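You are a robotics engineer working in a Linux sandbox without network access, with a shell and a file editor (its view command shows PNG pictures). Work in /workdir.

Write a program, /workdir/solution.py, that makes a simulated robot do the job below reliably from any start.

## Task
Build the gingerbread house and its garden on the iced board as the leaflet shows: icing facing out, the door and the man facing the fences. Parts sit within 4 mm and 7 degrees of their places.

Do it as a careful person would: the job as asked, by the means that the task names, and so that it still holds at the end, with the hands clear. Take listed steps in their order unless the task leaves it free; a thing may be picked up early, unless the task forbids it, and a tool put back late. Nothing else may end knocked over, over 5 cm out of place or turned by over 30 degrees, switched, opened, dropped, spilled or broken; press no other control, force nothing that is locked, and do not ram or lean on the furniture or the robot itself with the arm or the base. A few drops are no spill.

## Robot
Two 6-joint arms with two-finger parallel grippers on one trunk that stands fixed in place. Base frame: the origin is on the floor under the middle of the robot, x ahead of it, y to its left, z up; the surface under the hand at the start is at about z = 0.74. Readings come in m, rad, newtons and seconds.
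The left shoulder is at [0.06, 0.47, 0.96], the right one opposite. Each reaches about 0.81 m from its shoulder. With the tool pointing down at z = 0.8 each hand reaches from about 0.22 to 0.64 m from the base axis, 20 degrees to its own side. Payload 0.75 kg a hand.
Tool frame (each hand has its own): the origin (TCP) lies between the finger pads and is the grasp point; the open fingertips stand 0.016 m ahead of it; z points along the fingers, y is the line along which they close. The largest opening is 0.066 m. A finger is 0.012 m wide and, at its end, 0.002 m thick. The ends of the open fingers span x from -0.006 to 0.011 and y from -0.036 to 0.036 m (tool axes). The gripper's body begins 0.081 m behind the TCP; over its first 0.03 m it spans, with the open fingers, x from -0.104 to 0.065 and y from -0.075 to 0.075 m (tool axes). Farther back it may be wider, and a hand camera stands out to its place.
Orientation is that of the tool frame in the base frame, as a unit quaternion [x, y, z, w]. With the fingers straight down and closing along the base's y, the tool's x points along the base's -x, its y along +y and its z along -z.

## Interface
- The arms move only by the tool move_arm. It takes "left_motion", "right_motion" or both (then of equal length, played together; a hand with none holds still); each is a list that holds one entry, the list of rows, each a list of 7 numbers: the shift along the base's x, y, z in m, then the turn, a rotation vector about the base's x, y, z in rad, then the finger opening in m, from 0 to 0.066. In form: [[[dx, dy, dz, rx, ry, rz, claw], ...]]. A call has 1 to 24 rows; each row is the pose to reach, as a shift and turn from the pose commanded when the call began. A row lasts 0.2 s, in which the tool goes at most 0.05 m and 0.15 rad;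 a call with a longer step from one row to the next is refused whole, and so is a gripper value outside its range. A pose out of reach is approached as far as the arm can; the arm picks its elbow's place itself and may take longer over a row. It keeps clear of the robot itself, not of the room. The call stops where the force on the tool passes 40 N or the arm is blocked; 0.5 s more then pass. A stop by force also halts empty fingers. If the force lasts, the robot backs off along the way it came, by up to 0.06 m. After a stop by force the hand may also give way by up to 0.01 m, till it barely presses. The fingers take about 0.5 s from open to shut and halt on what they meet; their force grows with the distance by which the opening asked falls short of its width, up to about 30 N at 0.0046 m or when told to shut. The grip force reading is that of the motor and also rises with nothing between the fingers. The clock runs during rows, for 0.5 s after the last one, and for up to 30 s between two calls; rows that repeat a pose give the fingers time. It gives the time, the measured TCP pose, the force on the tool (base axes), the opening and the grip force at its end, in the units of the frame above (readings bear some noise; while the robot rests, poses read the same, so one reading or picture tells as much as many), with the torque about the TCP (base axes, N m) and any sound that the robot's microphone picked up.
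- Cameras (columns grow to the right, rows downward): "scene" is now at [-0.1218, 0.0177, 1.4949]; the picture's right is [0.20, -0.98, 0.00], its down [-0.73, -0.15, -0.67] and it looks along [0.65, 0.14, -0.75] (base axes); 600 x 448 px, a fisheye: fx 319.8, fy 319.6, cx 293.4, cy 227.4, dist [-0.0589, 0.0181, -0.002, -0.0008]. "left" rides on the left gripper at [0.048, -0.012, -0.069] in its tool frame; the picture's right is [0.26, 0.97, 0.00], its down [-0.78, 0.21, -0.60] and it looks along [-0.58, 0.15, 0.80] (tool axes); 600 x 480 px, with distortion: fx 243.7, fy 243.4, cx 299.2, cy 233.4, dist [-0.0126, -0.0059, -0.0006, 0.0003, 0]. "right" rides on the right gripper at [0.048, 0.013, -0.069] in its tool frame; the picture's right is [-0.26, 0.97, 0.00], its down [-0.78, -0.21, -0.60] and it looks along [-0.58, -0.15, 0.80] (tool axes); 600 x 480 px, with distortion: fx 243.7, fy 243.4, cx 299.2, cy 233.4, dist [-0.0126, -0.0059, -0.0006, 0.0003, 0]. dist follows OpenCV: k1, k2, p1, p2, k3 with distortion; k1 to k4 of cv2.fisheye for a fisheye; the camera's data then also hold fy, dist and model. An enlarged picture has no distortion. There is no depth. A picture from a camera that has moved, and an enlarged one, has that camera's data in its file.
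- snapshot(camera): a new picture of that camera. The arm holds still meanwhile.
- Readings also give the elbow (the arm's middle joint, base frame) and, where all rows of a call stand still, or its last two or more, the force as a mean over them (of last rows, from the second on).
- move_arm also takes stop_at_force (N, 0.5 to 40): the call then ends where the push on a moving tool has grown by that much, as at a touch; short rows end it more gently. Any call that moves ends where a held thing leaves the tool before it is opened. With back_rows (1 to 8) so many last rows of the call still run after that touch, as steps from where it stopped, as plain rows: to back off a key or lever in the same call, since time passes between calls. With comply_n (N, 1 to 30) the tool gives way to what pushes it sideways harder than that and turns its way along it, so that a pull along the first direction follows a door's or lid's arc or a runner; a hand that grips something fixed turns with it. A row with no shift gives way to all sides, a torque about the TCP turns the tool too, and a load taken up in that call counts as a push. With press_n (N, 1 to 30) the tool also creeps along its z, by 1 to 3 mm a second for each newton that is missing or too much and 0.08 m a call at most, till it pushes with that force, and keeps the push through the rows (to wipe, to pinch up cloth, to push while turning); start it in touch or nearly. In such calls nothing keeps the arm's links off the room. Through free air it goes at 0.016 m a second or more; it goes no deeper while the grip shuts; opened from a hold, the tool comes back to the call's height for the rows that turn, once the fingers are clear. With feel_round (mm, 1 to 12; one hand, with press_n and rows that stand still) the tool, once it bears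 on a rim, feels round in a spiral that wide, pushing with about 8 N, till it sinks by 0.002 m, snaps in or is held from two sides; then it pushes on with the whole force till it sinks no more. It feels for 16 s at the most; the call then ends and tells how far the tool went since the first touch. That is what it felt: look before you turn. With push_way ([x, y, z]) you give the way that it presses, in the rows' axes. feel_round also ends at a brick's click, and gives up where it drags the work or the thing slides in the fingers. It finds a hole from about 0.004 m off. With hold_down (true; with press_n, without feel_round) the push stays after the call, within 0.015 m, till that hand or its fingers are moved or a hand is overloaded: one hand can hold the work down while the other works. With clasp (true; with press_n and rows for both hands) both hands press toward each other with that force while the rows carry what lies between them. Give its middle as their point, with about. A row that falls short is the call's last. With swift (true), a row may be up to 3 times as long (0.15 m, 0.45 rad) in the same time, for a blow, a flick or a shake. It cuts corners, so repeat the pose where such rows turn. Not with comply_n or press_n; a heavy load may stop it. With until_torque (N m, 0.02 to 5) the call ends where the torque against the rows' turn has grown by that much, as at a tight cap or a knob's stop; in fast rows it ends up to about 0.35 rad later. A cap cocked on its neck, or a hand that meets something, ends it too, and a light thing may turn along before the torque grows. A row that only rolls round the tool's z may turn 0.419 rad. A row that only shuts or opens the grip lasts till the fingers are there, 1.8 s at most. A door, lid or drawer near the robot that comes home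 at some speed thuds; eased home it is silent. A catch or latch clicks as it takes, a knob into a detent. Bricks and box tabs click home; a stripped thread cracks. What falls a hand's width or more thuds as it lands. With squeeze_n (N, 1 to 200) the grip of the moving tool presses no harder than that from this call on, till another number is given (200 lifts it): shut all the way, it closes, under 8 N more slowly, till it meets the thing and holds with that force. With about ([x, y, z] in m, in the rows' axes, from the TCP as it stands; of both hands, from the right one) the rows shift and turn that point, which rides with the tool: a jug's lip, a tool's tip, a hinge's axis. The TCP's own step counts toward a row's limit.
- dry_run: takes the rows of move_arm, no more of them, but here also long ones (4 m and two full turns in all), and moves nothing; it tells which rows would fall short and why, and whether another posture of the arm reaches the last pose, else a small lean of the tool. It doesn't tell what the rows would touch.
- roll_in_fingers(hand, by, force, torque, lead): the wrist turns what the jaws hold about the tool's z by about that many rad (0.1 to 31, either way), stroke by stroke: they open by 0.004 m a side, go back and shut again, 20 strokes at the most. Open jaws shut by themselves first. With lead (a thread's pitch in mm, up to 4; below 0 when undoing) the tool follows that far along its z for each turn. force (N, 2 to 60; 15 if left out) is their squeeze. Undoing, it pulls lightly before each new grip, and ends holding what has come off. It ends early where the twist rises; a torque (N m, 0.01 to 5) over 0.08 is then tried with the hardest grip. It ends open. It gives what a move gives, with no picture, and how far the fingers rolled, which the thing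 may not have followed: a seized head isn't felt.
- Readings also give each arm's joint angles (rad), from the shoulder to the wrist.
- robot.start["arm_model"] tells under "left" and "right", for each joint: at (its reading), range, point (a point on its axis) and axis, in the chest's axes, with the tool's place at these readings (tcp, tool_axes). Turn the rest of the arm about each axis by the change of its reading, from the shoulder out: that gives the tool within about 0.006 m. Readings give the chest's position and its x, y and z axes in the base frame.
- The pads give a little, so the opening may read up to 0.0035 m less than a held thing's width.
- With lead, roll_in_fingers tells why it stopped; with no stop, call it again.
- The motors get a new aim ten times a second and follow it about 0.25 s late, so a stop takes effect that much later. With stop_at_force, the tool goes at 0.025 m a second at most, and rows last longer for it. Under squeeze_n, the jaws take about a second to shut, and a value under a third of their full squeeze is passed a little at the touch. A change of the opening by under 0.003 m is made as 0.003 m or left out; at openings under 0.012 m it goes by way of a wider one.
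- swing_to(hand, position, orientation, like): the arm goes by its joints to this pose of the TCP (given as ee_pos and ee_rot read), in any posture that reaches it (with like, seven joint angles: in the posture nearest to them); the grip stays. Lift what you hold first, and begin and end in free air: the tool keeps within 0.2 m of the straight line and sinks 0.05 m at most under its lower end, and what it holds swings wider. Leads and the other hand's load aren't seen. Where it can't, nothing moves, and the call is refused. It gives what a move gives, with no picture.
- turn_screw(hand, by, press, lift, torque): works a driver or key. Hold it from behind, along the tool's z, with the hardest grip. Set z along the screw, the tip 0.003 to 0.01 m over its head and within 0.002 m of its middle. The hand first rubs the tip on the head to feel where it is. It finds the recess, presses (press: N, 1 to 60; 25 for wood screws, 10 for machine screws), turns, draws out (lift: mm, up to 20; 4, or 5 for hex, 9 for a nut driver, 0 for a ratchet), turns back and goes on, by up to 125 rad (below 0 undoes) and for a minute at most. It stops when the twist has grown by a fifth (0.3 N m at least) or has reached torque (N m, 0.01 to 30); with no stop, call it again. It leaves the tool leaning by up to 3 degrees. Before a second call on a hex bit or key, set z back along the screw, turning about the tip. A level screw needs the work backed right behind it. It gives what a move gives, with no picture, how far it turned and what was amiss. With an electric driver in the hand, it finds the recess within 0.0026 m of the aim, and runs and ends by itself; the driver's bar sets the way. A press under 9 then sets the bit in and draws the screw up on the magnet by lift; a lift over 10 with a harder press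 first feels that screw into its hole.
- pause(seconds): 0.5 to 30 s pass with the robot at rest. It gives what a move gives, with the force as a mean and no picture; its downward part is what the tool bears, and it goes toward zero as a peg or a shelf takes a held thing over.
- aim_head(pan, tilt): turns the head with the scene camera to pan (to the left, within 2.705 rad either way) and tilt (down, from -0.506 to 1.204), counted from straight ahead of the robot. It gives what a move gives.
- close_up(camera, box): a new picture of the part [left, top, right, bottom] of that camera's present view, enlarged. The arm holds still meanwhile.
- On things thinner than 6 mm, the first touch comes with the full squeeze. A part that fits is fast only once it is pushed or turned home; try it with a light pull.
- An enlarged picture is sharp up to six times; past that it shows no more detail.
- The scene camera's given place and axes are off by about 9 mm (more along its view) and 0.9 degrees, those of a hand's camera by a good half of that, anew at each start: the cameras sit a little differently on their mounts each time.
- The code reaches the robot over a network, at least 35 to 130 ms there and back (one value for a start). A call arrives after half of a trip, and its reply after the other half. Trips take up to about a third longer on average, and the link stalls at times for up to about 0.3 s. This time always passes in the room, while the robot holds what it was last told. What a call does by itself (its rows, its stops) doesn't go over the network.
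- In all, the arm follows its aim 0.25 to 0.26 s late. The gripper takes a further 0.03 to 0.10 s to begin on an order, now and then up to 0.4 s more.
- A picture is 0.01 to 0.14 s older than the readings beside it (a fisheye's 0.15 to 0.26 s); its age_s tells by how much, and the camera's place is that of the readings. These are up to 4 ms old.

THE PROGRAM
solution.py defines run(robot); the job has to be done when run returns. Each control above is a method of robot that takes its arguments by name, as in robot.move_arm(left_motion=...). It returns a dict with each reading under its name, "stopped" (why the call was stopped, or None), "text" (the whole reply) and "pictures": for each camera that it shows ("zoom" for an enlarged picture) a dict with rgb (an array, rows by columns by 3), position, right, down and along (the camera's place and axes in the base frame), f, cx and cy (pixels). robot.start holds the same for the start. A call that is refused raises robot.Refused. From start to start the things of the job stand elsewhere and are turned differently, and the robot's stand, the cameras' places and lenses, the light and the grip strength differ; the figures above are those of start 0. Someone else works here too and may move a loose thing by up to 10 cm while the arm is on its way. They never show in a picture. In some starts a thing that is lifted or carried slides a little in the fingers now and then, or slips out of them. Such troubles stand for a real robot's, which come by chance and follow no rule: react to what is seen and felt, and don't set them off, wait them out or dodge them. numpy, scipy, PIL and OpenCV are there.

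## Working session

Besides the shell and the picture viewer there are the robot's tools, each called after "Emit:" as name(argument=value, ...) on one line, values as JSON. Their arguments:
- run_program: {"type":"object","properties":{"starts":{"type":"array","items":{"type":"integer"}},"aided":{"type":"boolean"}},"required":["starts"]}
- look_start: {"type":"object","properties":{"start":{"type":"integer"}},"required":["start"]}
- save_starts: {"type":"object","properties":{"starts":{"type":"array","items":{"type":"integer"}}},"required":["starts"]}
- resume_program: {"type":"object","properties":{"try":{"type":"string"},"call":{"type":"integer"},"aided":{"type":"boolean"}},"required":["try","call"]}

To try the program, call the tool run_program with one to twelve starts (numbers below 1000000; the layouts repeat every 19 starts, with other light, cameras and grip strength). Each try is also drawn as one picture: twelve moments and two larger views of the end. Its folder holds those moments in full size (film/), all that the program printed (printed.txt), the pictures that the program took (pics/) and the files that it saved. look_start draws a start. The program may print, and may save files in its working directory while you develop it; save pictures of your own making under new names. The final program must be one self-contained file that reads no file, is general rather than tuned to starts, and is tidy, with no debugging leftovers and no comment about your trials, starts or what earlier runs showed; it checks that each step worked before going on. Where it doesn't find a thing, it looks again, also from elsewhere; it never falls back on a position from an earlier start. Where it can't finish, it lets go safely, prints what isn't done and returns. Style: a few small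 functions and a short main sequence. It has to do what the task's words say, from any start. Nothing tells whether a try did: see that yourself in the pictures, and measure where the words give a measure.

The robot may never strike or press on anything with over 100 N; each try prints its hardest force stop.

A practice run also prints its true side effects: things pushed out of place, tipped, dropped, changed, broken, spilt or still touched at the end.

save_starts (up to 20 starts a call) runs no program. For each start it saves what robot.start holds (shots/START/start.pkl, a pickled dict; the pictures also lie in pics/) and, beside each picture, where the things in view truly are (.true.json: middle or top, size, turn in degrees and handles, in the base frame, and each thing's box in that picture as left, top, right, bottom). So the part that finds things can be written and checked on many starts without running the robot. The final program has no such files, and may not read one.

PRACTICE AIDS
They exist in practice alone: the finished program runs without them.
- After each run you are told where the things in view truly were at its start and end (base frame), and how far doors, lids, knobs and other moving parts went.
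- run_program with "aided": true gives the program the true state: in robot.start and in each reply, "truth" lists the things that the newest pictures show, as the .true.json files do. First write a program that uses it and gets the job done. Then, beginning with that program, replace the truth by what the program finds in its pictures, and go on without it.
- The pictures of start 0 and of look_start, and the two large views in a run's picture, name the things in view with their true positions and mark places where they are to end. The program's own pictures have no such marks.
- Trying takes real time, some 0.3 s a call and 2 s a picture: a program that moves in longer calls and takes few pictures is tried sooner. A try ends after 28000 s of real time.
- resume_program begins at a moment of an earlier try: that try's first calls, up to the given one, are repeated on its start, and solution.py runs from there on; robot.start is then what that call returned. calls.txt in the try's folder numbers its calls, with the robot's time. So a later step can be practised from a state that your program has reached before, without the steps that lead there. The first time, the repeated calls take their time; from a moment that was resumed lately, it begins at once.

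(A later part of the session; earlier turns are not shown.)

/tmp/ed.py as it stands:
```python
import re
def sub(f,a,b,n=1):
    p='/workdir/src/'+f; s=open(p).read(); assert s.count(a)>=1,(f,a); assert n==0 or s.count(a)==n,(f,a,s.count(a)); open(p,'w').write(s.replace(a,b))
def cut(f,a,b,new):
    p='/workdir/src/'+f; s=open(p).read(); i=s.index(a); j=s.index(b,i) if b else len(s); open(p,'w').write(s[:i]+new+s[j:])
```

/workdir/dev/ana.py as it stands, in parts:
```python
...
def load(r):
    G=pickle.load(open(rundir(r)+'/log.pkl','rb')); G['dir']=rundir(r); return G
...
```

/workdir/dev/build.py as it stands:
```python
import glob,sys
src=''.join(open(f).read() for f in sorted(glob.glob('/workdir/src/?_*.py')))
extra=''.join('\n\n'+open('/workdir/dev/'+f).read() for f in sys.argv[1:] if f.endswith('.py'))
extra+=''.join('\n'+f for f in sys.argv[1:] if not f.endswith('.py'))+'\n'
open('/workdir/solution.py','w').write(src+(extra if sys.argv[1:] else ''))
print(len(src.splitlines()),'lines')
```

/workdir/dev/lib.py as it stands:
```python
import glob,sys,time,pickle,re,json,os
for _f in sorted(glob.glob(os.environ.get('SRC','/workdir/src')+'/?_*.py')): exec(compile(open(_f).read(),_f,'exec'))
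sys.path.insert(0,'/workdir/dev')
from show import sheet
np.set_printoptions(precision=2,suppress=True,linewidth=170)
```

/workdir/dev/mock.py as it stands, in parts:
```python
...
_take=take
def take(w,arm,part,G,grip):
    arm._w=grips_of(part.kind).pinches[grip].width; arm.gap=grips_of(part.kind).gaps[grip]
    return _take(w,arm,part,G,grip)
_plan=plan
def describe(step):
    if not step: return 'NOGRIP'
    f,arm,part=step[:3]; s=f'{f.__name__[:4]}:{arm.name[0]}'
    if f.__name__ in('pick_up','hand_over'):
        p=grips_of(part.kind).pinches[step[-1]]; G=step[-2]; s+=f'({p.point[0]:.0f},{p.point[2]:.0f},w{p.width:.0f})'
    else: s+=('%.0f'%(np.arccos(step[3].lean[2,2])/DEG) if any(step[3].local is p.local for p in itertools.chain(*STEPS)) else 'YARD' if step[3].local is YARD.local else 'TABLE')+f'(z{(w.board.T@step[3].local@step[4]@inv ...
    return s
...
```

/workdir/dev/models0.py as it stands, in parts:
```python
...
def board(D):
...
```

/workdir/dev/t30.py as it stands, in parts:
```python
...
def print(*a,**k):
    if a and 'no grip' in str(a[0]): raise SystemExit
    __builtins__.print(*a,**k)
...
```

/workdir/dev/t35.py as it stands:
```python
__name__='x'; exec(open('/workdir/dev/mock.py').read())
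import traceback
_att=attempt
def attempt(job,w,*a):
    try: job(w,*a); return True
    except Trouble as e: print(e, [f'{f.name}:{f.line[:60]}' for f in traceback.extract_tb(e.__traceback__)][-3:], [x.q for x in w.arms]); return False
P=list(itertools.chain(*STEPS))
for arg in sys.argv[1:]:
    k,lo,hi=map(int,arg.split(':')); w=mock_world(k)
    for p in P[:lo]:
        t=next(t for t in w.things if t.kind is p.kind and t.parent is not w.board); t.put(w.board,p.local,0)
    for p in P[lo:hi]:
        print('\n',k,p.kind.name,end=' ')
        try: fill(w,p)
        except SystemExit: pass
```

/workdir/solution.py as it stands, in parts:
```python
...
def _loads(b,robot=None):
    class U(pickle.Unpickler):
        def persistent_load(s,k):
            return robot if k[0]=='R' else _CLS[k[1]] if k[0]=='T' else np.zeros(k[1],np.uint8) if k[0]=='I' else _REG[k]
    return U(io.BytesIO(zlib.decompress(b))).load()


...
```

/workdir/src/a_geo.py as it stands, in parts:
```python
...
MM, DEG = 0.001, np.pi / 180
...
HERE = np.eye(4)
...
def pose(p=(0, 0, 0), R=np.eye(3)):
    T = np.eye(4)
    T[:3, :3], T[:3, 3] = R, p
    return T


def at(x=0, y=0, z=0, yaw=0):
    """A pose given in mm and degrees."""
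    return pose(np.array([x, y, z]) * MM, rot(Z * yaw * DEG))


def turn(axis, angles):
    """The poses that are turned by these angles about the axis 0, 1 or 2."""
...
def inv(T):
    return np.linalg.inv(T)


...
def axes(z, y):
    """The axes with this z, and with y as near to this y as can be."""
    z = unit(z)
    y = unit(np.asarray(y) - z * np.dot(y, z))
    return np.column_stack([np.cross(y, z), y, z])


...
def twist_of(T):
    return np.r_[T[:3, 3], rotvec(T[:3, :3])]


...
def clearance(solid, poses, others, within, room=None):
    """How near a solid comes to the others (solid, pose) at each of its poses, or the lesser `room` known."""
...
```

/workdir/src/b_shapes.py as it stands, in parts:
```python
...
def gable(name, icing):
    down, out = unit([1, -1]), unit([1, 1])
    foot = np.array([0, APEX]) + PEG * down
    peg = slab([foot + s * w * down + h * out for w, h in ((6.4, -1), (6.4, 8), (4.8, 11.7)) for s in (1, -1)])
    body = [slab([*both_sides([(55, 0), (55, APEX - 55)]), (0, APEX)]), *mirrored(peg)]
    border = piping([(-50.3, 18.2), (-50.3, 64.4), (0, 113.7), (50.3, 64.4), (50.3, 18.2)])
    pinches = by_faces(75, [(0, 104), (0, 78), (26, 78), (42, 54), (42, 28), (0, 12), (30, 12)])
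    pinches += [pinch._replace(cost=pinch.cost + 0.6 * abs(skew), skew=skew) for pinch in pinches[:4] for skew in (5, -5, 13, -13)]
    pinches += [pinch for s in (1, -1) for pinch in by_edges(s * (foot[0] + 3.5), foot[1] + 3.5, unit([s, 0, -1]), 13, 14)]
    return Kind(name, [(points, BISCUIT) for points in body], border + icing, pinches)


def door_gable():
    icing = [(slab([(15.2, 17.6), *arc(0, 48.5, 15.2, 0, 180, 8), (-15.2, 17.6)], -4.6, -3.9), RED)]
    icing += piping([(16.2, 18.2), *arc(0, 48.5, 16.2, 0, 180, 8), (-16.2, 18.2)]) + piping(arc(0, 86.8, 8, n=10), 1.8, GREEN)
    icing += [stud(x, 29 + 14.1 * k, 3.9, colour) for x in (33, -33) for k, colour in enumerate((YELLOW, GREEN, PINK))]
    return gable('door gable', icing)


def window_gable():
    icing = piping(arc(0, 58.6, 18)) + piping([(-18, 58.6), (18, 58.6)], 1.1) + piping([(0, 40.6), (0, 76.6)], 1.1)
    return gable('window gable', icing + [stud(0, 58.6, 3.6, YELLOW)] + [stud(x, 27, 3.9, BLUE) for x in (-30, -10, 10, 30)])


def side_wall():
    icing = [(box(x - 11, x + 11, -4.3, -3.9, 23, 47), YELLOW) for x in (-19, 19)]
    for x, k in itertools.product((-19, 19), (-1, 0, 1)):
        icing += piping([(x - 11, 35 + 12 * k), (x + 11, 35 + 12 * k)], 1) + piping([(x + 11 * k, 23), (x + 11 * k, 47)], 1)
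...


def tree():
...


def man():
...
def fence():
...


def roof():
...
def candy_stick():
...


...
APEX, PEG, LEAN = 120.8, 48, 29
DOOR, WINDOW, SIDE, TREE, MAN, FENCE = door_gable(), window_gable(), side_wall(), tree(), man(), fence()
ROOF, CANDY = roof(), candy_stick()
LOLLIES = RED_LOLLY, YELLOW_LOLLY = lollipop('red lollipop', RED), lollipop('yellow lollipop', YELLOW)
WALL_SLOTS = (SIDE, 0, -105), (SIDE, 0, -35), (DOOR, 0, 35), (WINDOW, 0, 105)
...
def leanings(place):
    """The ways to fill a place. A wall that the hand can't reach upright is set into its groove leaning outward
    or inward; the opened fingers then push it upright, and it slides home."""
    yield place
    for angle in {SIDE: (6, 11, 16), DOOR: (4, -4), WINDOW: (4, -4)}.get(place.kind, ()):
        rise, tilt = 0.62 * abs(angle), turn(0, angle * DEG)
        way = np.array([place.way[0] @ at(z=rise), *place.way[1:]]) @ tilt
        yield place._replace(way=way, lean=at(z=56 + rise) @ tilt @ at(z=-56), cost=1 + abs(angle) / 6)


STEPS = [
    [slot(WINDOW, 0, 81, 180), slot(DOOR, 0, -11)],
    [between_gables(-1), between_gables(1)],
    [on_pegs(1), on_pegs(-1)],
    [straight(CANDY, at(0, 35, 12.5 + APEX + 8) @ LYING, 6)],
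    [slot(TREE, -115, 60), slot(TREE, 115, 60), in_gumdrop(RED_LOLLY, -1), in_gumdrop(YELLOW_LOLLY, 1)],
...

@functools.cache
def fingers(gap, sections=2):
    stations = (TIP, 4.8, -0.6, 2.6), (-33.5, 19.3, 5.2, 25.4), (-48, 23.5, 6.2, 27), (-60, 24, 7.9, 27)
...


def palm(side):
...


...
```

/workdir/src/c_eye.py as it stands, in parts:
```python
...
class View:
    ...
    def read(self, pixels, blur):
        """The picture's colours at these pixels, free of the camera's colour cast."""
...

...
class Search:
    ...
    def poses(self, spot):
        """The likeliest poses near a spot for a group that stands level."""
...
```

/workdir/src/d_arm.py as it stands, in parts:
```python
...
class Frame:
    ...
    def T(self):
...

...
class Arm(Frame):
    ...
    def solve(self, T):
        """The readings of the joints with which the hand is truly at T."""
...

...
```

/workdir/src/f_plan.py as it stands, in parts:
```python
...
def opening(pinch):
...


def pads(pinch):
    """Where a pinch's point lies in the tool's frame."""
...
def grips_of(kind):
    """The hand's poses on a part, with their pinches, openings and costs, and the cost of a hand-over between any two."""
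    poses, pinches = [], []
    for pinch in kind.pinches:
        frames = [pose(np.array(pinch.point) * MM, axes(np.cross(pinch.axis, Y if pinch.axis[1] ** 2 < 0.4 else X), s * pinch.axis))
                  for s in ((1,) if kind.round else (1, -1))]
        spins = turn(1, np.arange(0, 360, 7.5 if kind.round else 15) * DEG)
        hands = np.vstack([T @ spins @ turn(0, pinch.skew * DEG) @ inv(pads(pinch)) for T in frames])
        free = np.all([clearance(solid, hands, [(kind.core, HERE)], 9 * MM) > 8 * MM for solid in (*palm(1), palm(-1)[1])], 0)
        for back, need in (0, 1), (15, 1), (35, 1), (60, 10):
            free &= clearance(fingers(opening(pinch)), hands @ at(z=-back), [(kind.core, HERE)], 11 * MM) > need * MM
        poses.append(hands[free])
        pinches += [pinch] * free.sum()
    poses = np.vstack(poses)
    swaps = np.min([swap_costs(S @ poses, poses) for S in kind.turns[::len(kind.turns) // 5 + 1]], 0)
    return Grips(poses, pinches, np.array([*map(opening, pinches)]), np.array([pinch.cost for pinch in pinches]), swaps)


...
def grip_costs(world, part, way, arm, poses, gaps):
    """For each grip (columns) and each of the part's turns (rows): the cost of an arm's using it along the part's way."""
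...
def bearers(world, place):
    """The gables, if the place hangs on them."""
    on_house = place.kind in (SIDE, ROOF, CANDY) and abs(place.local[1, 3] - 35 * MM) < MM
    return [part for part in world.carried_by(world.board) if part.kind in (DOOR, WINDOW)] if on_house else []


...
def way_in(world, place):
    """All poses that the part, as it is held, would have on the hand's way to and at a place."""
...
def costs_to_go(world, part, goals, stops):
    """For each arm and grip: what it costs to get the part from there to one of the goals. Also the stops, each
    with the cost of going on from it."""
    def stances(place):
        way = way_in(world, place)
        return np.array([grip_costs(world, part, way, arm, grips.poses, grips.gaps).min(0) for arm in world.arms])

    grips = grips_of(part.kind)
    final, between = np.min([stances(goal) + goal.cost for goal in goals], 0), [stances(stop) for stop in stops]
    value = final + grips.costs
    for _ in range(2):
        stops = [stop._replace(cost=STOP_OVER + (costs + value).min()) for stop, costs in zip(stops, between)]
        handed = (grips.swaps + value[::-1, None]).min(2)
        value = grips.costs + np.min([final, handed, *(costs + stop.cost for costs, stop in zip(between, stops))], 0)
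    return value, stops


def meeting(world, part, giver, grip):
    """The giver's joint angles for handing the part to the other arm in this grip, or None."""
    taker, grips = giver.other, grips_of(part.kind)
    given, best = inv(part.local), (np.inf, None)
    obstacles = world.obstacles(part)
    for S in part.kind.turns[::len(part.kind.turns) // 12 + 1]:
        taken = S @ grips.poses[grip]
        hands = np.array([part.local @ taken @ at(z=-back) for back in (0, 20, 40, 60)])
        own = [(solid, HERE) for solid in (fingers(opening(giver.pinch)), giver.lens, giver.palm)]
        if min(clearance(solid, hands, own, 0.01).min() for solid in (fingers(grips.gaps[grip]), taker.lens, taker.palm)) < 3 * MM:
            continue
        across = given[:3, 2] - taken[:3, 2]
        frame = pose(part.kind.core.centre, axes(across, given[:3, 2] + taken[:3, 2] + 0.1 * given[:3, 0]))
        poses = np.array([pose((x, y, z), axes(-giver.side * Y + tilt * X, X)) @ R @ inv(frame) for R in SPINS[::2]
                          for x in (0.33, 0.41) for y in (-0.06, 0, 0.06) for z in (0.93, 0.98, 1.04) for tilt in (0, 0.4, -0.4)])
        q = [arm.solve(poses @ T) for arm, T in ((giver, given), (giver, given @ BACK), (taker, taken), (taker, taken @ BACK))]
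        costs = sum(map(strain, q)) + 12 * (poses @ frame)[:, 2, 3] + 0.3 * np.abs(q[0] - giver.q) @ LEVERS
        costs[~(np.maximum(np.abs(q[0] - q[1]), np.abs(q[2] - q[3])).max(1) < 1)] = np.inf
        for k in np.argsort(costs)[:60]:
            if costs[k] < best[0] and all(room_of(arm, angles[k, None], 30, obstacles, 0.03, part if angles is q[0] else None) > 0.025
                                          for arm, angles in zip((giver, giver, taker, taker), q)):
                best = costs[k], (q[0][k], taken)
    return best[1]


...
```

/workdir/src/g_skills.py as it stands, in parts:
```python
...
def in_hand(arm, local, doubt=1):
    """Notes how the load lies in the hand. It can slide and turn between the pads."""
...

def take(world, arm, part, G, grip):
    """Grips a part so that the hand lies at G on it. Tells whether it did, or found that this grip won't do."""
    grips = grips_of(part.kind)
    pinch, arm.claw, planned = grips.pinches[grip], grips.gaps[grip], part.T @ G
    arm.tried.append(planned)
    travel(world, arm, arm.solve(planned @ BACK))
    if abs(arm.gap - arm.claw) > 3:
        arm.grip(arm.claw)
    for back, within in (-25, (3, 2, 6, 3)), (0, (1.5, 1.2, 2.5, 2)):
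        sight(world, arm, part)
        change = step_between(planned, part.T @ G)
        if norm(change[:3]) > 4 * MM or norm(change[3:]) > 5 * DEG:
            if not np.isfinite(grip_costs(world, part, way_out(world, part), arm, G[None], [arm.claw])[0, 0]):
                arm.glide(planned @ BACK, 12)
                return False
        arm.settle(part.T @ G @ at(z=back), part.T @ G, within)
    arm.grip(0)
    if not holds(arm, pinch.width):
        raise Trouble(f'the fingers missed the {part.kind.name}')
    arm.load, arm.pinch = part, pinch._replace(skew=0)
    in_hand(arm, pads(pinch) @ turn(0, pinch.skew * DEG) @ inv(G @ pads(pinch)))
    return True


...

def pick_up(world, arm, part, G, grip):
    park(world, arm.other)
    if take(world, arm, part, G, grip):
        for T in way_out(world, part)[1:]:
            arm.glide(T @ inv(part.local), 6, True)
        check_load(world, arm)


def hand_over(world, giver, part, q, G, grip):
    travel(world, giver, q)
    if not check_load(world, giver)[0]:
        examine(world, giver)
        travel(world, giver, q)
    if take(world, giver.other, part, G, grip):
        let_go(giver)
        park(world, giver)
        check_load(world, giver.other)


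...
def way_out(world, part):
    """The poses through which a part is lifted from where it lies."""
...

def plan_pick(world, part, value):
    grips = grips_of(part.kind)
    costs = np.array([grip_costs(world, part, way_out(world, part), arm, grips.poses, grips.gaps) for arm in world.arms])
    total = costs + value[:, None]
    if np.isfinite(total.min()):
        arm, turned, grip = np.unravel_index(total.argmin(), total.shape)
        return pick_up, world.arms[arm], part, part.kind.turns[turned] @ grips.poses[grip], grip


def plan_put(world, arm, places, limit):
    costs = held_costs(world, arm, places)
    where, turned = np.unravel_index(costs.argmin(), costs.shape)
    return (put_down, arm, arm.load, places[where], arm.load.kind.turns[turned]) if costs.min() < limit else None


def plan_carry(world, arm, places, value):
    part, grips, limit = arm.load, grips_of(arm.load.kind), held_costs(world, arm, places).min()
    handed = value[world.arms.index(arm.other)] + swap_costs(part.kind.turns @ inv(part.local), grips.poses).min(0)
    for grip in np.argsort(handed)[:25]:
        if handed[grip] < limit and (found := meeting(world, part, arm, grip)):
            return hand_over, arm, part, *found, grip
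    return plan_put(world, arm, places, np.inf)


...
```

```bash
cd /workdir; timeout 100 python dev/ana.py 13:66 ls | grep '#' | tr '\n' ' ' | cut -c1-2500; echo; timeout 100 python dev/ana.py 13:66 tr2 60 150 | cut -c1-150; timeout 100 python dev/ana.py 13:61 ls | grep '#' | tr '\n' ' '
```

```text
#65 layout 9 unknown [] #65 pick_up left window gable #77 hand_over left window gable #93 hand_over right window gable #108 hand_over left window gable #124 hand_over right window gable #140 hand_over left window gable #158 hand_over right window gable #176 hand_over left window gable #191 hand_over right window gable #207 hand_over left window gable #222 hand_over right window gable #241 hand_over left window gable #259 hand_over right window gable #275 hand_over left window gable #292 hand_over right window gable #308 hand_over left window gable #324 hand_over right window gable #339 hand_over left window gable #355 hand_over right window gable #370 hand_over left window gable #386 SKIP 0 window gable the window gable doesn't get to its place 

25:n60 r re+1.0/186 e(2.0 1.2 1.0) y-157/41 t90/94
28:n63 s ye+0.9/158 e(0.5 -0.1 1.6) y157/-86 t81/81
27:n65 r ye+0.7/174 e(0.7 -0.5 2.3) y154/-86 t82/81
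#65 layout 9 unknown []
#65 pick_up left window gable
30:n68 l wa+0.5/228 wi+0.9/450 e(-3.5 3.2 -1.0) y-99/-100 t0/0
32:n70 l wa+0.6/366 wi+0.9/450 e(-3.6 3.1 -1.0) y-99/-100 t0/0
33:n76 s wi*+0.9/450 e(-1.2 2.7 -3.4) y-95/-96 t12/12
34:n77 l wi*+0.7/295 e(-1.2 2.6 -3.3) y-95/-96 t13/12
#77 hand_over left window gable
35:n80 s wi*+0.9/450 e(0.9 -1.9 -1.2) y-64/-64 t51/52
36:n81 l wi*+0.7/301 e(0.9 -1.9 -1.1) y-64/-64 t51/52
38:n83 r fi+0.9/69 wi*+0.7/155 e(0.2 -1.0 -0.7) y-63/-64 t52/52
40:n85 r fi+0.8/168 wi*+0.7/185 e(0.1 -0.8 -1.2) y-63/-64 t52/52
41:n92 s wi*+0.9/450 e(0.7 -0.5 -1.7) y-63/-63 t53/52
42:n93 r wi*+0.7/208 e(0.6 -0.4 -1.6) y-62/-63 t53/52
#93 hand_over right window gable
43:n95 s wi*+0.9/450 e(0.4 -1.3 -1.8) y-48/-49 t65/65
44:n96 r wi*+0.7/230 e(0.4 -1.4 -1.7) y-48/-49 t65/65
46:n98 l fi+0.8/45 wi*+0.7/392 e(1.4 -0.8 -1.3) y-48/-49 t65/65
48:n100 l fi+0.6/45 wi*+0.7/399 e(1.2 -0.9 -1.9) y-48/-49 t65/65
49:n107 s wi*+0.9/450 e(-0.2 -2.5 -0.6) y-49/-50 t64/64
50:n108 l wi*+0.7/287 e(0.3 -2.6 -1.1) y-49/-50 t64/64
#108 hand_over left window gable
51:n111 s wi*+0.9/225 e(-0.1 -1.8 -1.6) y105/104 t38/38
52:n112 l wi*NO0.5/130 e(-0.1 -1.8 -2.6) y105/104 t38/38
54:n114 r fi+0.9/54 wi*+0.6/127 e(0.8 -1.7 -1.7) y105/104 t38/38
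56:n116 r fi+0.9/54 wi*+0.6/350 e(-0.6 -1.7 -1.8) y105/104 t37/38
57:n123 s wi*+0.9/189 e(0.3 -1.1 -3.6) y101/101 t35/36
58:n124 r wi*+0.6/347 e(-0.4 -1.2 -2.7) y102/101 t35/36
#124 hand_over right window gable
59:n126 s wi*+1.0/192 e(-1.4 0.0 -2.5) y86/85 t32/33
60:n127 r wi*+0.6/339 e(-1.5 0.0 -2.4) y86/85 t31/33
62:n129 l fiNO0.5/75 wi*+0.7/122 e(-2.0 -0.1 -1.2) y87/85 t32/33
64:n131 l fiNO0.5/63 wi*+0.6/119 e(-2.1 -0.1 -0.7) y87/85 t32/33
65:n139 s wi*+1.0/181 e(-2.1 0.3 -0.8) y87/86 t32/32
66:n140 l wi*+0.5/120 e(-2.1 0.3 -0.9) y87/86 t32/32
#140 hand_over left window gable
67:n142 s wi*+0.9/184 e(-2.2 0.1 -1.0) y88/87 t35/36
68:n143 l wi*+0.5/121 e(-2.2 0.1 -1.0) y88/87 t35/36
70:n146 r fiNO0.3/86 wi*+0.6/140 e(-1.2 0.3 -0.7) y88/87 t36/36
72:n148 r fi+0.6/153 wi*+0.7/340 e(-2.3 0.2 -0.5) y88/87 t35/36
#71 layout 4 unknown [] #71 pick_up right red lollipop #83 put_down right red lollipop #107 DONE 9 0.56 t=235 #107 pick_up right yellow lollipop #118 hand_over right yellow lollipop #134 put_down left yellow lollipop #156 DONE 10 0.48 t=317 #162 misfits [0.56, 0.52] 
```

```bash
cd /workdir && cat > dev/t38.py <<'E'
__name__='x'; exec(open('/workdir/dev/ana.py').read())
G=load('13:66'); w=_loads(G['cks'][124][1]); part=next(t for t in w.things if t.kind is WINDOW); place=STEPS[0][0]
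grips=grips_of(WINDOW); print(w.board.T[:3,3], [a.offsets/DEG for a in w.arms], [twist_of(a.parent.T)[:3]/MM for a in w.arms])
def show(goal):
    for arm in w.arms:
        c=grip_costs(w,part,way_in(w,goal),arm,grips.poses,grips.gaps)[0]
        for k in np.argsort(c+grips.costs)[:6]:
            if np.isfinite(c[k]): H=w.board.T@goal.way[0]@grips.poses[k]; print('  ',arm.name,grips.pinches[k].point,grips.pinches[k].skew,'%.1f'%c[k],H[:3,2],H[2,0].round(1),arm.solve(H))
for angle in 0,-4,-8,-12,-16:
    rise, tilt = 0.62 * abs(angle), turn(0, angle * DEG)
    way = np.array([place.way[0] @ at(z=rise), *place.way[1:]]) @ tilt
    print(angle); show(place._replace(way=way, lean=at(z=56 + rise) @ tilt @ at(z=-56)))
E
timeout 300 python dev/t38.py | cut -c1-200
```

```text
[ 0.54 -0.04  0.74] [array([-0.15,  0.22,  0.21, -2.11,  0.89, -0.64]), array([ 1.17,  0.34, -0.68, -2.25, -1.74,  1.87])] [array([2.2 , 3.48, 0.73]), array([-2.73,  2.87,  0.89])]
0
   left (np.float64(37.44112549695428), 0, np.float64(90.35887450304571)) 0 3.2 [ 0.27 -0.68 -0.68] 0.2 [ 0.58  1.11  0.62  0.68  0.77 -2.74]
   right (-26, 0, 78) -5 2.7 [ 0.07  0.86 -0.5 ] 0.9 [0.37 1.18 0.68 1.17 1.06 1.46]
   right (-26, 0, 78) 5 2.7 [ 0.07  0.86 -0.5 ] -0.9 [ 0.38  1.18  0.67  1.15  1.05 -1.66]
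   right (0, 0, 104) -13 1.2 [ 0.21  0.85 -0.49] 0.9 [0.44 1.05 0.86 1.22 0.84 1.42]
   right (0, 0, 104) 13 1.2 [ 0.21  0.85 -0.49] -0.9 [ 0.45  1.05  0.84  1.2   0.83 -1.69]
   right (-26, 0, 78) 13 1.0 [ 0.21  0.85 -0.49] -0.9 [ 0.4   1.05  0.95  1.29  0.83 -1.84]
   right (-26, 0, 78) -13 1.0 [ 0.21  0.85 -0.49] 0.9 [0.4  1.05 0.95 1.3  0.84 1.28]
-4
   left (26, 0, 78) -13 2.4 [ 0.27 -0.84 -0.47] -0.9 [ 0.56  1.14  0.76  1.24  0.65 -1.69]
   left (np.float64(37.44112549695428), 0, np.float64(90.35887450304571)) 0 1.9 [ 0.31 -0.68 -0.66] -0.2 [0.59 1.05 0.74 0.71 0.67 0.31]
   right (-26, 0, 78) 5 1.9 [ 0.11  0.86 -0.49] -0.9 [ 0.39  1.11  0.82  1.21  0.97 -1.81]
   right (-26, 0, 78) -5 1.9 [ 0.11  0.86 -0.49] 0.9 [0.38 1.11 0.82 1.22 0.99 1.32]
   right (0, 0, 104) -5 2.3 [ 0.11  0.86 -0.49] 0.9 [0.42 1.11 0.73 1.16 0.99 1.44]
   right (0, 0, 104) 5 2.4 [ 0.11  0.86 -0.49] -0.9 [ 0.43  1.11  0.72  1.15  0.98 -1.68]
   right (0, 0, 104) 5 2.6 [ 0.09  0.96 -0.25] -1.0 [ 0.39  1.17  0.76  1.53  1.04 -1.97]
   right (-26, 0, 78) -5 2.3 [ 0.13  0.71 -0.7 ] 0.7 [0.43 1.09 0.71 0.82 1.01 1.65]
-8
   left (26, 0, 78) -13 1.9 [ 0.3  -0.84 -0.45] -0.9 [ 0.57  1.09  0.87  1.36  0.59 -1.87]
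   left (0, 0, 104) -13 2.6 [ 0.3  -0.84 -0.45] -0.9 [ 0.61  1.1   0.75  1.21  0.58 -1.67]
   left (0, 0, 104) -13 2.7 [ 0.27 -0.94 -0.22] -1.0 [ 0.57  1.16  0.8   1.74  0.69 -2.12]
   left (26, 0, 78) -13 2.6 [ 0.33 -0.68 -0.65] -0.7 [ 0.62  1.09  0.72  0.71  0.62 -1.3 ]
   left (np.float64(37.44112549695428), 0, np.float64(90.35887450304571)) 0 1.3 [ 0.36 -0.68 -0.64] -0.3 [0.6  0.99 0.89 0.77 0.55 0.19]
   right (-26, 0, 78) 0 2.6 [ 0.06  0.87 -0.5 ] -0.9 [ 0.38  1.13  0.76  1.18  1.04 -1.83]
   right (-26, 0, 78) 0 3.0 [ 0.06  0.87 -0.5 ] 0.9 [0.38 1.13 0.77 1.19 1.06 1.3 ]
   right (0, 0, 104) 0 3.3 [ 0.06  0.87 -0.5 ] 0.9 [0.42 1.13 0.69 1.14 1.06 1.41]
   right (0, 0, 104) 0 3.4 [ 0.06  0.87 -0.5 ] -0.9 [ 0.43  1.12  0.68  1.13  1.04 -1.71]
   right (-26, 0, 78) 0 3.2 [ 0.09  0.71 -0.7 ] 0.7 [0.43 1.1  0.68 0.82 1.06 1.61]
   right (-42, 0, 54) 0 2.9 [ 0.09  0.71 -0.7 ] 0.7 [0.4  1.12 0.73 0.85 1.03 1.53]
-12
   left (26, 0, 78) -13 1.6 [ 0.33 -0.84 -0.43] -0.8 [ 0.58  1.05  0.96  1.49  0.54 -2.06]
   left (0, 0, 104) -13 2.0 [ 0.33 -0.84 -0.43] -0.8 [ 0.62  1.05  0.87  1.34  0.52 -1.87]
   left (26, 0, 78) -13 1.9 [ 0.37 -0.68 -0.63] -0.7 [ 0.64  1.03  0.86  0.77  0.5  -1.41]
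   left (0, 0, 104) -13 2.2 [ 0.29 -0.94 -0.2 ] -0.9 [ 0.58  1.13  0.88  1.84  0.69 -2.29]
   left (0, 0, 104) 13 2.7 [ 0.37 -0.68 -0.63] 0.7 [0.67 1.05 0.74 0.64 0.56 1.89]
   left (0, 0, 104) -13 2.9 [ 0.37 -0.68 -0.63] -0.7 [ 0.68  1.06  0.71  0.62  0.57 -1.22]
   right (0, 0, 104) 0 2.0 [ 0.09  0.87 -0.49] -0.8 [ 0.44  1.05  0.84  1.19  0.96 -1.86]
   right (0, 0, 104) 0 2.0 [ 0.09  0.87 -0.49] 0.8 [0.43 1.05 0.84 1.2  0.98 1.26]
   right (-26, 0, 78) 0 1.8 [ 0.14  0.71 -0.69] 0.7 [0.44 1.02 0.84 0.86 0.94 1.5 ]
   right (-26, 0, 78) 0 1.8 [ 0.09  0.87 -0.49] -0.8 [ 0.39  1.06  0.89  1.24  0.98 -1.97]
   right (-26, 0, 78) 0 1.9 [ 0.09  0.87 -0.49] 0.8 [0.39 1.07 0.89 1.24 0.99 1.16]
   right (-26, 0, 78) 0 1.9 [ 0.14  0.71 -0.69] -0.7 [ 0.45  1.02  0.83  0.84  0.93 -1.62]
-16
   left (26, 0, 78) -5 2.3 [ 0.23 -0.86 -0.45] -0.8 [ 0.56  1.09  0.86  1.33  0.67 -1.97]
   left (0, 0, 104) -5 2.9 [ 0.23 -0.86 -0.45] -0.8 [ 0.6   1.08  0.78  1.23  0.66 -1.82]
   left (26, 0, 78) -5 2.9 [ 0.29 -0.7  -0.65] -0.7 [ 0.62  1.06  0.77  0.77  0.65 -1.45]
   left (0, 0, 104) -13 1.7 [ 0.36 -0.84 -0.41] -0.8 [ 0.64  1.01  0.97  1.5   0.47 -2.09]
   left (26, 0, 78) -13 1.5 [ 0.36 -0.84 -0.41] -0.8 [ 0.59  1.02  1.04  1.63  0.51 -2.26]
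   left (0, 0, 104) -13 1.9 [ 0.3  -0.94 -0.18] -0.9 [ 0.59  1.1   0.96  1.93  0.69 -2.45]
   right (0, 0, 104) 0 1.2 [ 0.13  0.87 -0.48] -0.8 [ 0.45  0.98  0.96  1.26  0.9  -2.  ]
   right (0, 0, 104) 0 1.2 [ 0.18  0.71 -0.68] 0.7 [0.5  0.95 0.91 0.84 0.86 1.5 ]
   right (0, 0, 104) 0 1.3 [ 0.13  0.87 -0.48] 0.8 [0.44 0.99 0.96 1.26 0.91 1.12]
   right (-26, 0, 78) 0 1.0 [ 0.18  0.71 -0.68] 0.7 [0.45 0.96 0.98 0.9  0.84 1.39]
   right (-26, 0, 78) 0 1.0 [ 0.18  0.71 -0.68] -0.7 [ 0.46  0.96  0.97  0.89  0.83 -1.73]
   right (0, 0, 104) 0 1.3 [ 0.18  0.71 -0.68] -0.7 [ 0.51  0.95  0.9   0.82  0.85 -1.61]
```

```bash
cd /workdir && python - <<'E'
exec(open('/tmp/ed.py').read())
sub('b_shapes.py',"    pinches += [pinch._replace(cost=pinch.cost + 0.6 * abs(skew), skew=skew) for pinch in pinches[:4] for skew in (5, -5, 13, -13)]\n","")
sub('b_shapes.py',"""    for angle in {SIDE: (6, 11, 16), DOOR: (4, -4), WINDOW: (4, -4)}.get(place.kind, ()):
        rise, tilt = 0.62 * abs(angle), turn(0, angle * DEG)
""","""    for angle in (6, 11, 16) if place.kind is SIDE else (4, -4, 8, -8, 12, -12) if place.kind in GABLES else ():
        rise, tilt, height = 0.62 * abs(angle), turn(0, angle * DEG), 56 if place.kind is SIDE else 90
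""")
sub('b_shapes.py',"lean=at(z=56 + rise) @ tilt @ at(z=-56)","lean=at(z=height + rise) @ tilt @ at(z=-height)")
sub('b_shapes.py',"""DOOR, WINDOW, SIDE, TREE, MAN, FENCE = door_gable(), window_gable(), side_wall(), tree(), man(), fence()
ROOF, CANDY = roof(), candy_stick()
""","""GABLES = DOOR, WINDOW = door_gable(), window_gable()
SIDE, ROOF, CANDY, TREE, MAN, FENCE = side_wall(), roof(), candy_stick(), tree(), man(), fence()
""")
sub('f_plan.py',"if part.kind in (DOOR, WINDOW)]","if part.kind in GABLES]")
cut('f_plan.py',"@functools.cache\ndef grips_of","    poses = np.vstack(poses)",'''def askew(pinch):
    """From the hand's pose square to a part to the one with the pinch's skew."""
    return pads(pinch) @ turn(0, pinch.skew * DEG) @ inv(pads(pinch))


def fits(kind, hands, gap):
    """Which of these poses of the open hand, with the ways to them, are clear of a part."""
    free = np.all([clearance(solid, hands, [(kind.core, HERE)], 9 * MM) > 8 * MM for solid in (*palm(1), palm(-1)[1])], 0)
    for back, need in (0, 1), (15, 1), (35, 1), (60, 10):
        free &= clearance(fingers(gap), hands @ at(z=-back), [(kind.core, HERE)], 11 * MM) > need * MM
    return free


@functools.cache
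def grips_of(kind):
    """The hand's poses on a part, with their pinches, openings and costs, and the cost of a hand-over between any two."""
    poses, pinches, spins = [], [], turn(1, np.arange(0, 360, 7.5 if kind.round else 15) * DEG)
    for pinch in kind.pinches:
        frames = [pose(np.array(pinch.point) * MM, axes(np.cross(pinch.axis, Y if pinch.axis[1] ** 2 < 0.4 else X), s * pinch.axis))
                  for s in ((1,) if kind.round else (1, -1))]
        hands = np.vstack([T @ spins @ inv(pads(pinch)) for T in frames])
        poses.append(hands[fits(kind, hands, opening(pinch))])
        pinches += [pinch] * len(poses[-1])
''')
sub('f_plan.py',"def meeting(world, part, giver, grip):\n    \"\"\"The giver's joint angles for handing the part to the other arm in this grip, or None.\"\"\"","def meeting(world, part, giver, grip):\n    \"\"\"The giver's joint angles for handing the part to the other arm in this grip, and that hand's pose on it; or None.\"\"\"")
sub('g_skills.py',"def take(world, arm, part, G, grip):","def take(world, arm, part, G, pinch):")
sub('g_skills.py',"""    grips = grips_of(part.kind)
    pinch, arm.claw, planned = grips.pinches[grip], grips.gaps[grip], part.T @ G
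""","""    arm.claw, planned = opening(pinch), part.T @ G
""")
sub('g_skills.py',"in_hand(arm, pads(pinch) @ turn(0, pinch.skew * DEG) @ inv(G @ pads(pinch)))","in_hand(arm, askew(pinch) @ inv(G))")
sub('g_skills.py',"def pick_up(world, arm, part, G, grip):","def pick_up(world, arm, part, G, pinch):")
sub('g_skills.py',"if take(world, arm, part, G, grip):","if take(world, arm, part, G, pinch):")
sub('g_skills.py',"def hand_over(world, giver, part, q, G, grip):","def hand_over(world, giver, part, q, G, pinch):")
sub('g_skills.py',"take(world, giver.other, part, G, grip):","take(world, giver.other, part, G, pinch):")
sub('g_skills.py',"return hand_over, arm, part, *found, grip","return hand_over, arm, part, *found, grips.pinches[grip]")
cut('g_skills.py',"def plan_pick(","def plan_put(",'''def plan_pick(world, part, value):
    """A gable that no hand reaches squarely is gripped askew."""
    grips, least, step = grips_of(part.kind), np.inf, None
    for skew, (k, arm) in itertools.product((0, 5, -5, 13, -13) if part.kind in GABLES else (0,), enumerate(world.arms)):
        if (costs := value[k] + 0.6 * abs(skew)).min() < least:
            pinches = [pinch._replace(skew=skew) for pinch in grips.pinches]
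            poses = grips.poses @ np.array([*map(askew, pinches)])
            costs = costs + grip_costs(world, part, way_out(world, part), arm, poses, np.array([*map(opening, pinches)]))
            if skew:
                costs[:, ~fits(part.kind, poses, opening(pinches[0]))] = np.inf
            if costs.min() < least:
                least, (turned, grip) = costs.min(), np.unravel_index(costs.argmin(), costs.shape)
                step = pick_up, arm, part, part.kind.turns[turned] @ poses[grip], pinches[grip]
    return step


''')
s=open('dev/mock.py').read()
s=s.replace("""def take(w,arm,part,G,grip):
    arm._w=grips_of(part.kind).pinches[grip].width; arm.gap=grips_of(part.kind).gaps[grip]
    return _take(w,arm,part,G,grip)""","""def take(w,arm,part,G,pinch):
    arm._w=pinch.width; arm.gap=opening(pinch)
    return _take(w,arm,part,G,pinch)""").replace("p=grips_of(part.kind).pinches[step[-1]]; G=step[-2]; s+=f'({p.point[0]:.0f},{p.point[2]:.0f},w{p.width:.0f})'","p=step[-1]; G=step[-2]; s+=f'({p.point[0]:.0f},{p.point[2]:.0f},w{p.width:.0f}'+(f',s{p.skew})' if p.skew else ')')")
open('dev/mock.py','w').write(s)
E
timeout 500 python dev/t35.py 9:0:4 0:0:4 7:0:4 14:0:2 1:0:2 4:0:2 | cut -c1-300
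```

```text
 9 window gable pick:l(0,104,w8,s-13) hand:l(26,78,w8) hand:r(0,104,w8) hand:l(-26,78,w8) put_:r8(z-0.5) 
 9 door gable pick:l(0,104,w8) put_:l0(z-0.5) 
 9 side wall pick:l(-10,56,w8) put_:l16(z-0.9) 
 9 side wall pick:l(31,28,w8) hand:l(10,56,w8) put_:r11(z-0.9) 
 0 window gable pick:l(-42,28,w8) hand:l(0,104,w8) put_:r12(z-1.0) 
 0 door gable pick:l(0,104,w8) put_:l0(z-0.5) 
 0 side wall pick:l(-10,56,w8) put_:l16(z-0.9) 
 0 side wall pick:l(-31,55,w8) hand:l(21,56,w8) put_:r0(z-1.0) {route 4 0s} 
 7 window gable pick:l(0,104,w8) hand:l(-42,28,w8) put_:r0(z-0.7) 
 7 door gable pick:l(0,78,w8) put_:l0(z-0.7) 
 7 side wall pick:l(-10,56,w8) put_:l11(z-0.9) 
 7 side wall pick:l(31,28,w8) hand:l(10,56,w8) put_:r11(z-0.9) 
 14 window gable pick:l(-26,78,w8) hand:l(0,104,w8) put_:r0(z-1.0) 
 14 door gable pick:l(0,104,w8) put_:l0(z-0.5) 
 1 window gable pick:l(26,78,w8,s-5) hand:l(-26,78,w8) put_:r0(z-0.5) 
 1 door gable pick:l(0,78,w8) put_:l0(z-0.7) 
 4 window gable pick:l(26,78,w8) hand:l(-26,78,w8) put_:r0(z-0.5) 
 4 door gable pick:l(0,78,w8) put_:l0(z-0.7) 
```

```bash
cd /workdir && python - <<'E'
exec(open('/tmp/ed.py').read())
sub('b_shapes.py',"cost=1 + abs(angle) / 6)","cost=1 + abs(angle) * height / 300)")
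E
timeout 300 python dev/mock.py 0 | cut -c1-900 && rm -rf old/src_4 && cp -r src old/src_4 && python dev/build.py keep.py wrap.py
```

```text
== layout 0 unknown: []
WINDOW pick:l(0,104,w8,s-5) hand:l(-42,28,w8) put_:r0(z-0.7) DOOR G pick:l(0,104,w8) put_:l0(z-0.5) SIDE W pick:l(-10,56,w8) put_:l16(z-0.9) SIDE W pick:l(-31,55,w8) hand:l(21,56,w8) put_:r0(z-1.0) {route 4 0s} ROOF pick:l(0,20,w22) put_:lYARD(z-0.7) {route 4 1s} pick:r(0,20,w22) put_:r0(z-0.9) {route 4 0s} ROOF pick:l(0,20,w22) put_:l0(z-0.7) CANDY  pick:r(0,0,w13) put_:r0(z-0.9) TREE pick:r(0,64,w8) hand:r(-10,25,w8) put_:l0(z-0.7) TREE pick:r(0,47,w8) put_:r0(z-0.9) RED LO pick:r(0,63,w24) put_:r0(z-0.8) YELLOW pick:r(0,63,w24) put_:r0(z-0.3) MAN pick:r(0,58,w21) put_:r0(z-1.0) FENCE pick:r(7,27,w8) put_:r0(z-1.0) FENCE pick:r(-7,27,w8) put_:r0(z-1.0)   time 22 s, sim 772 s, looks 264
1980 lines
```

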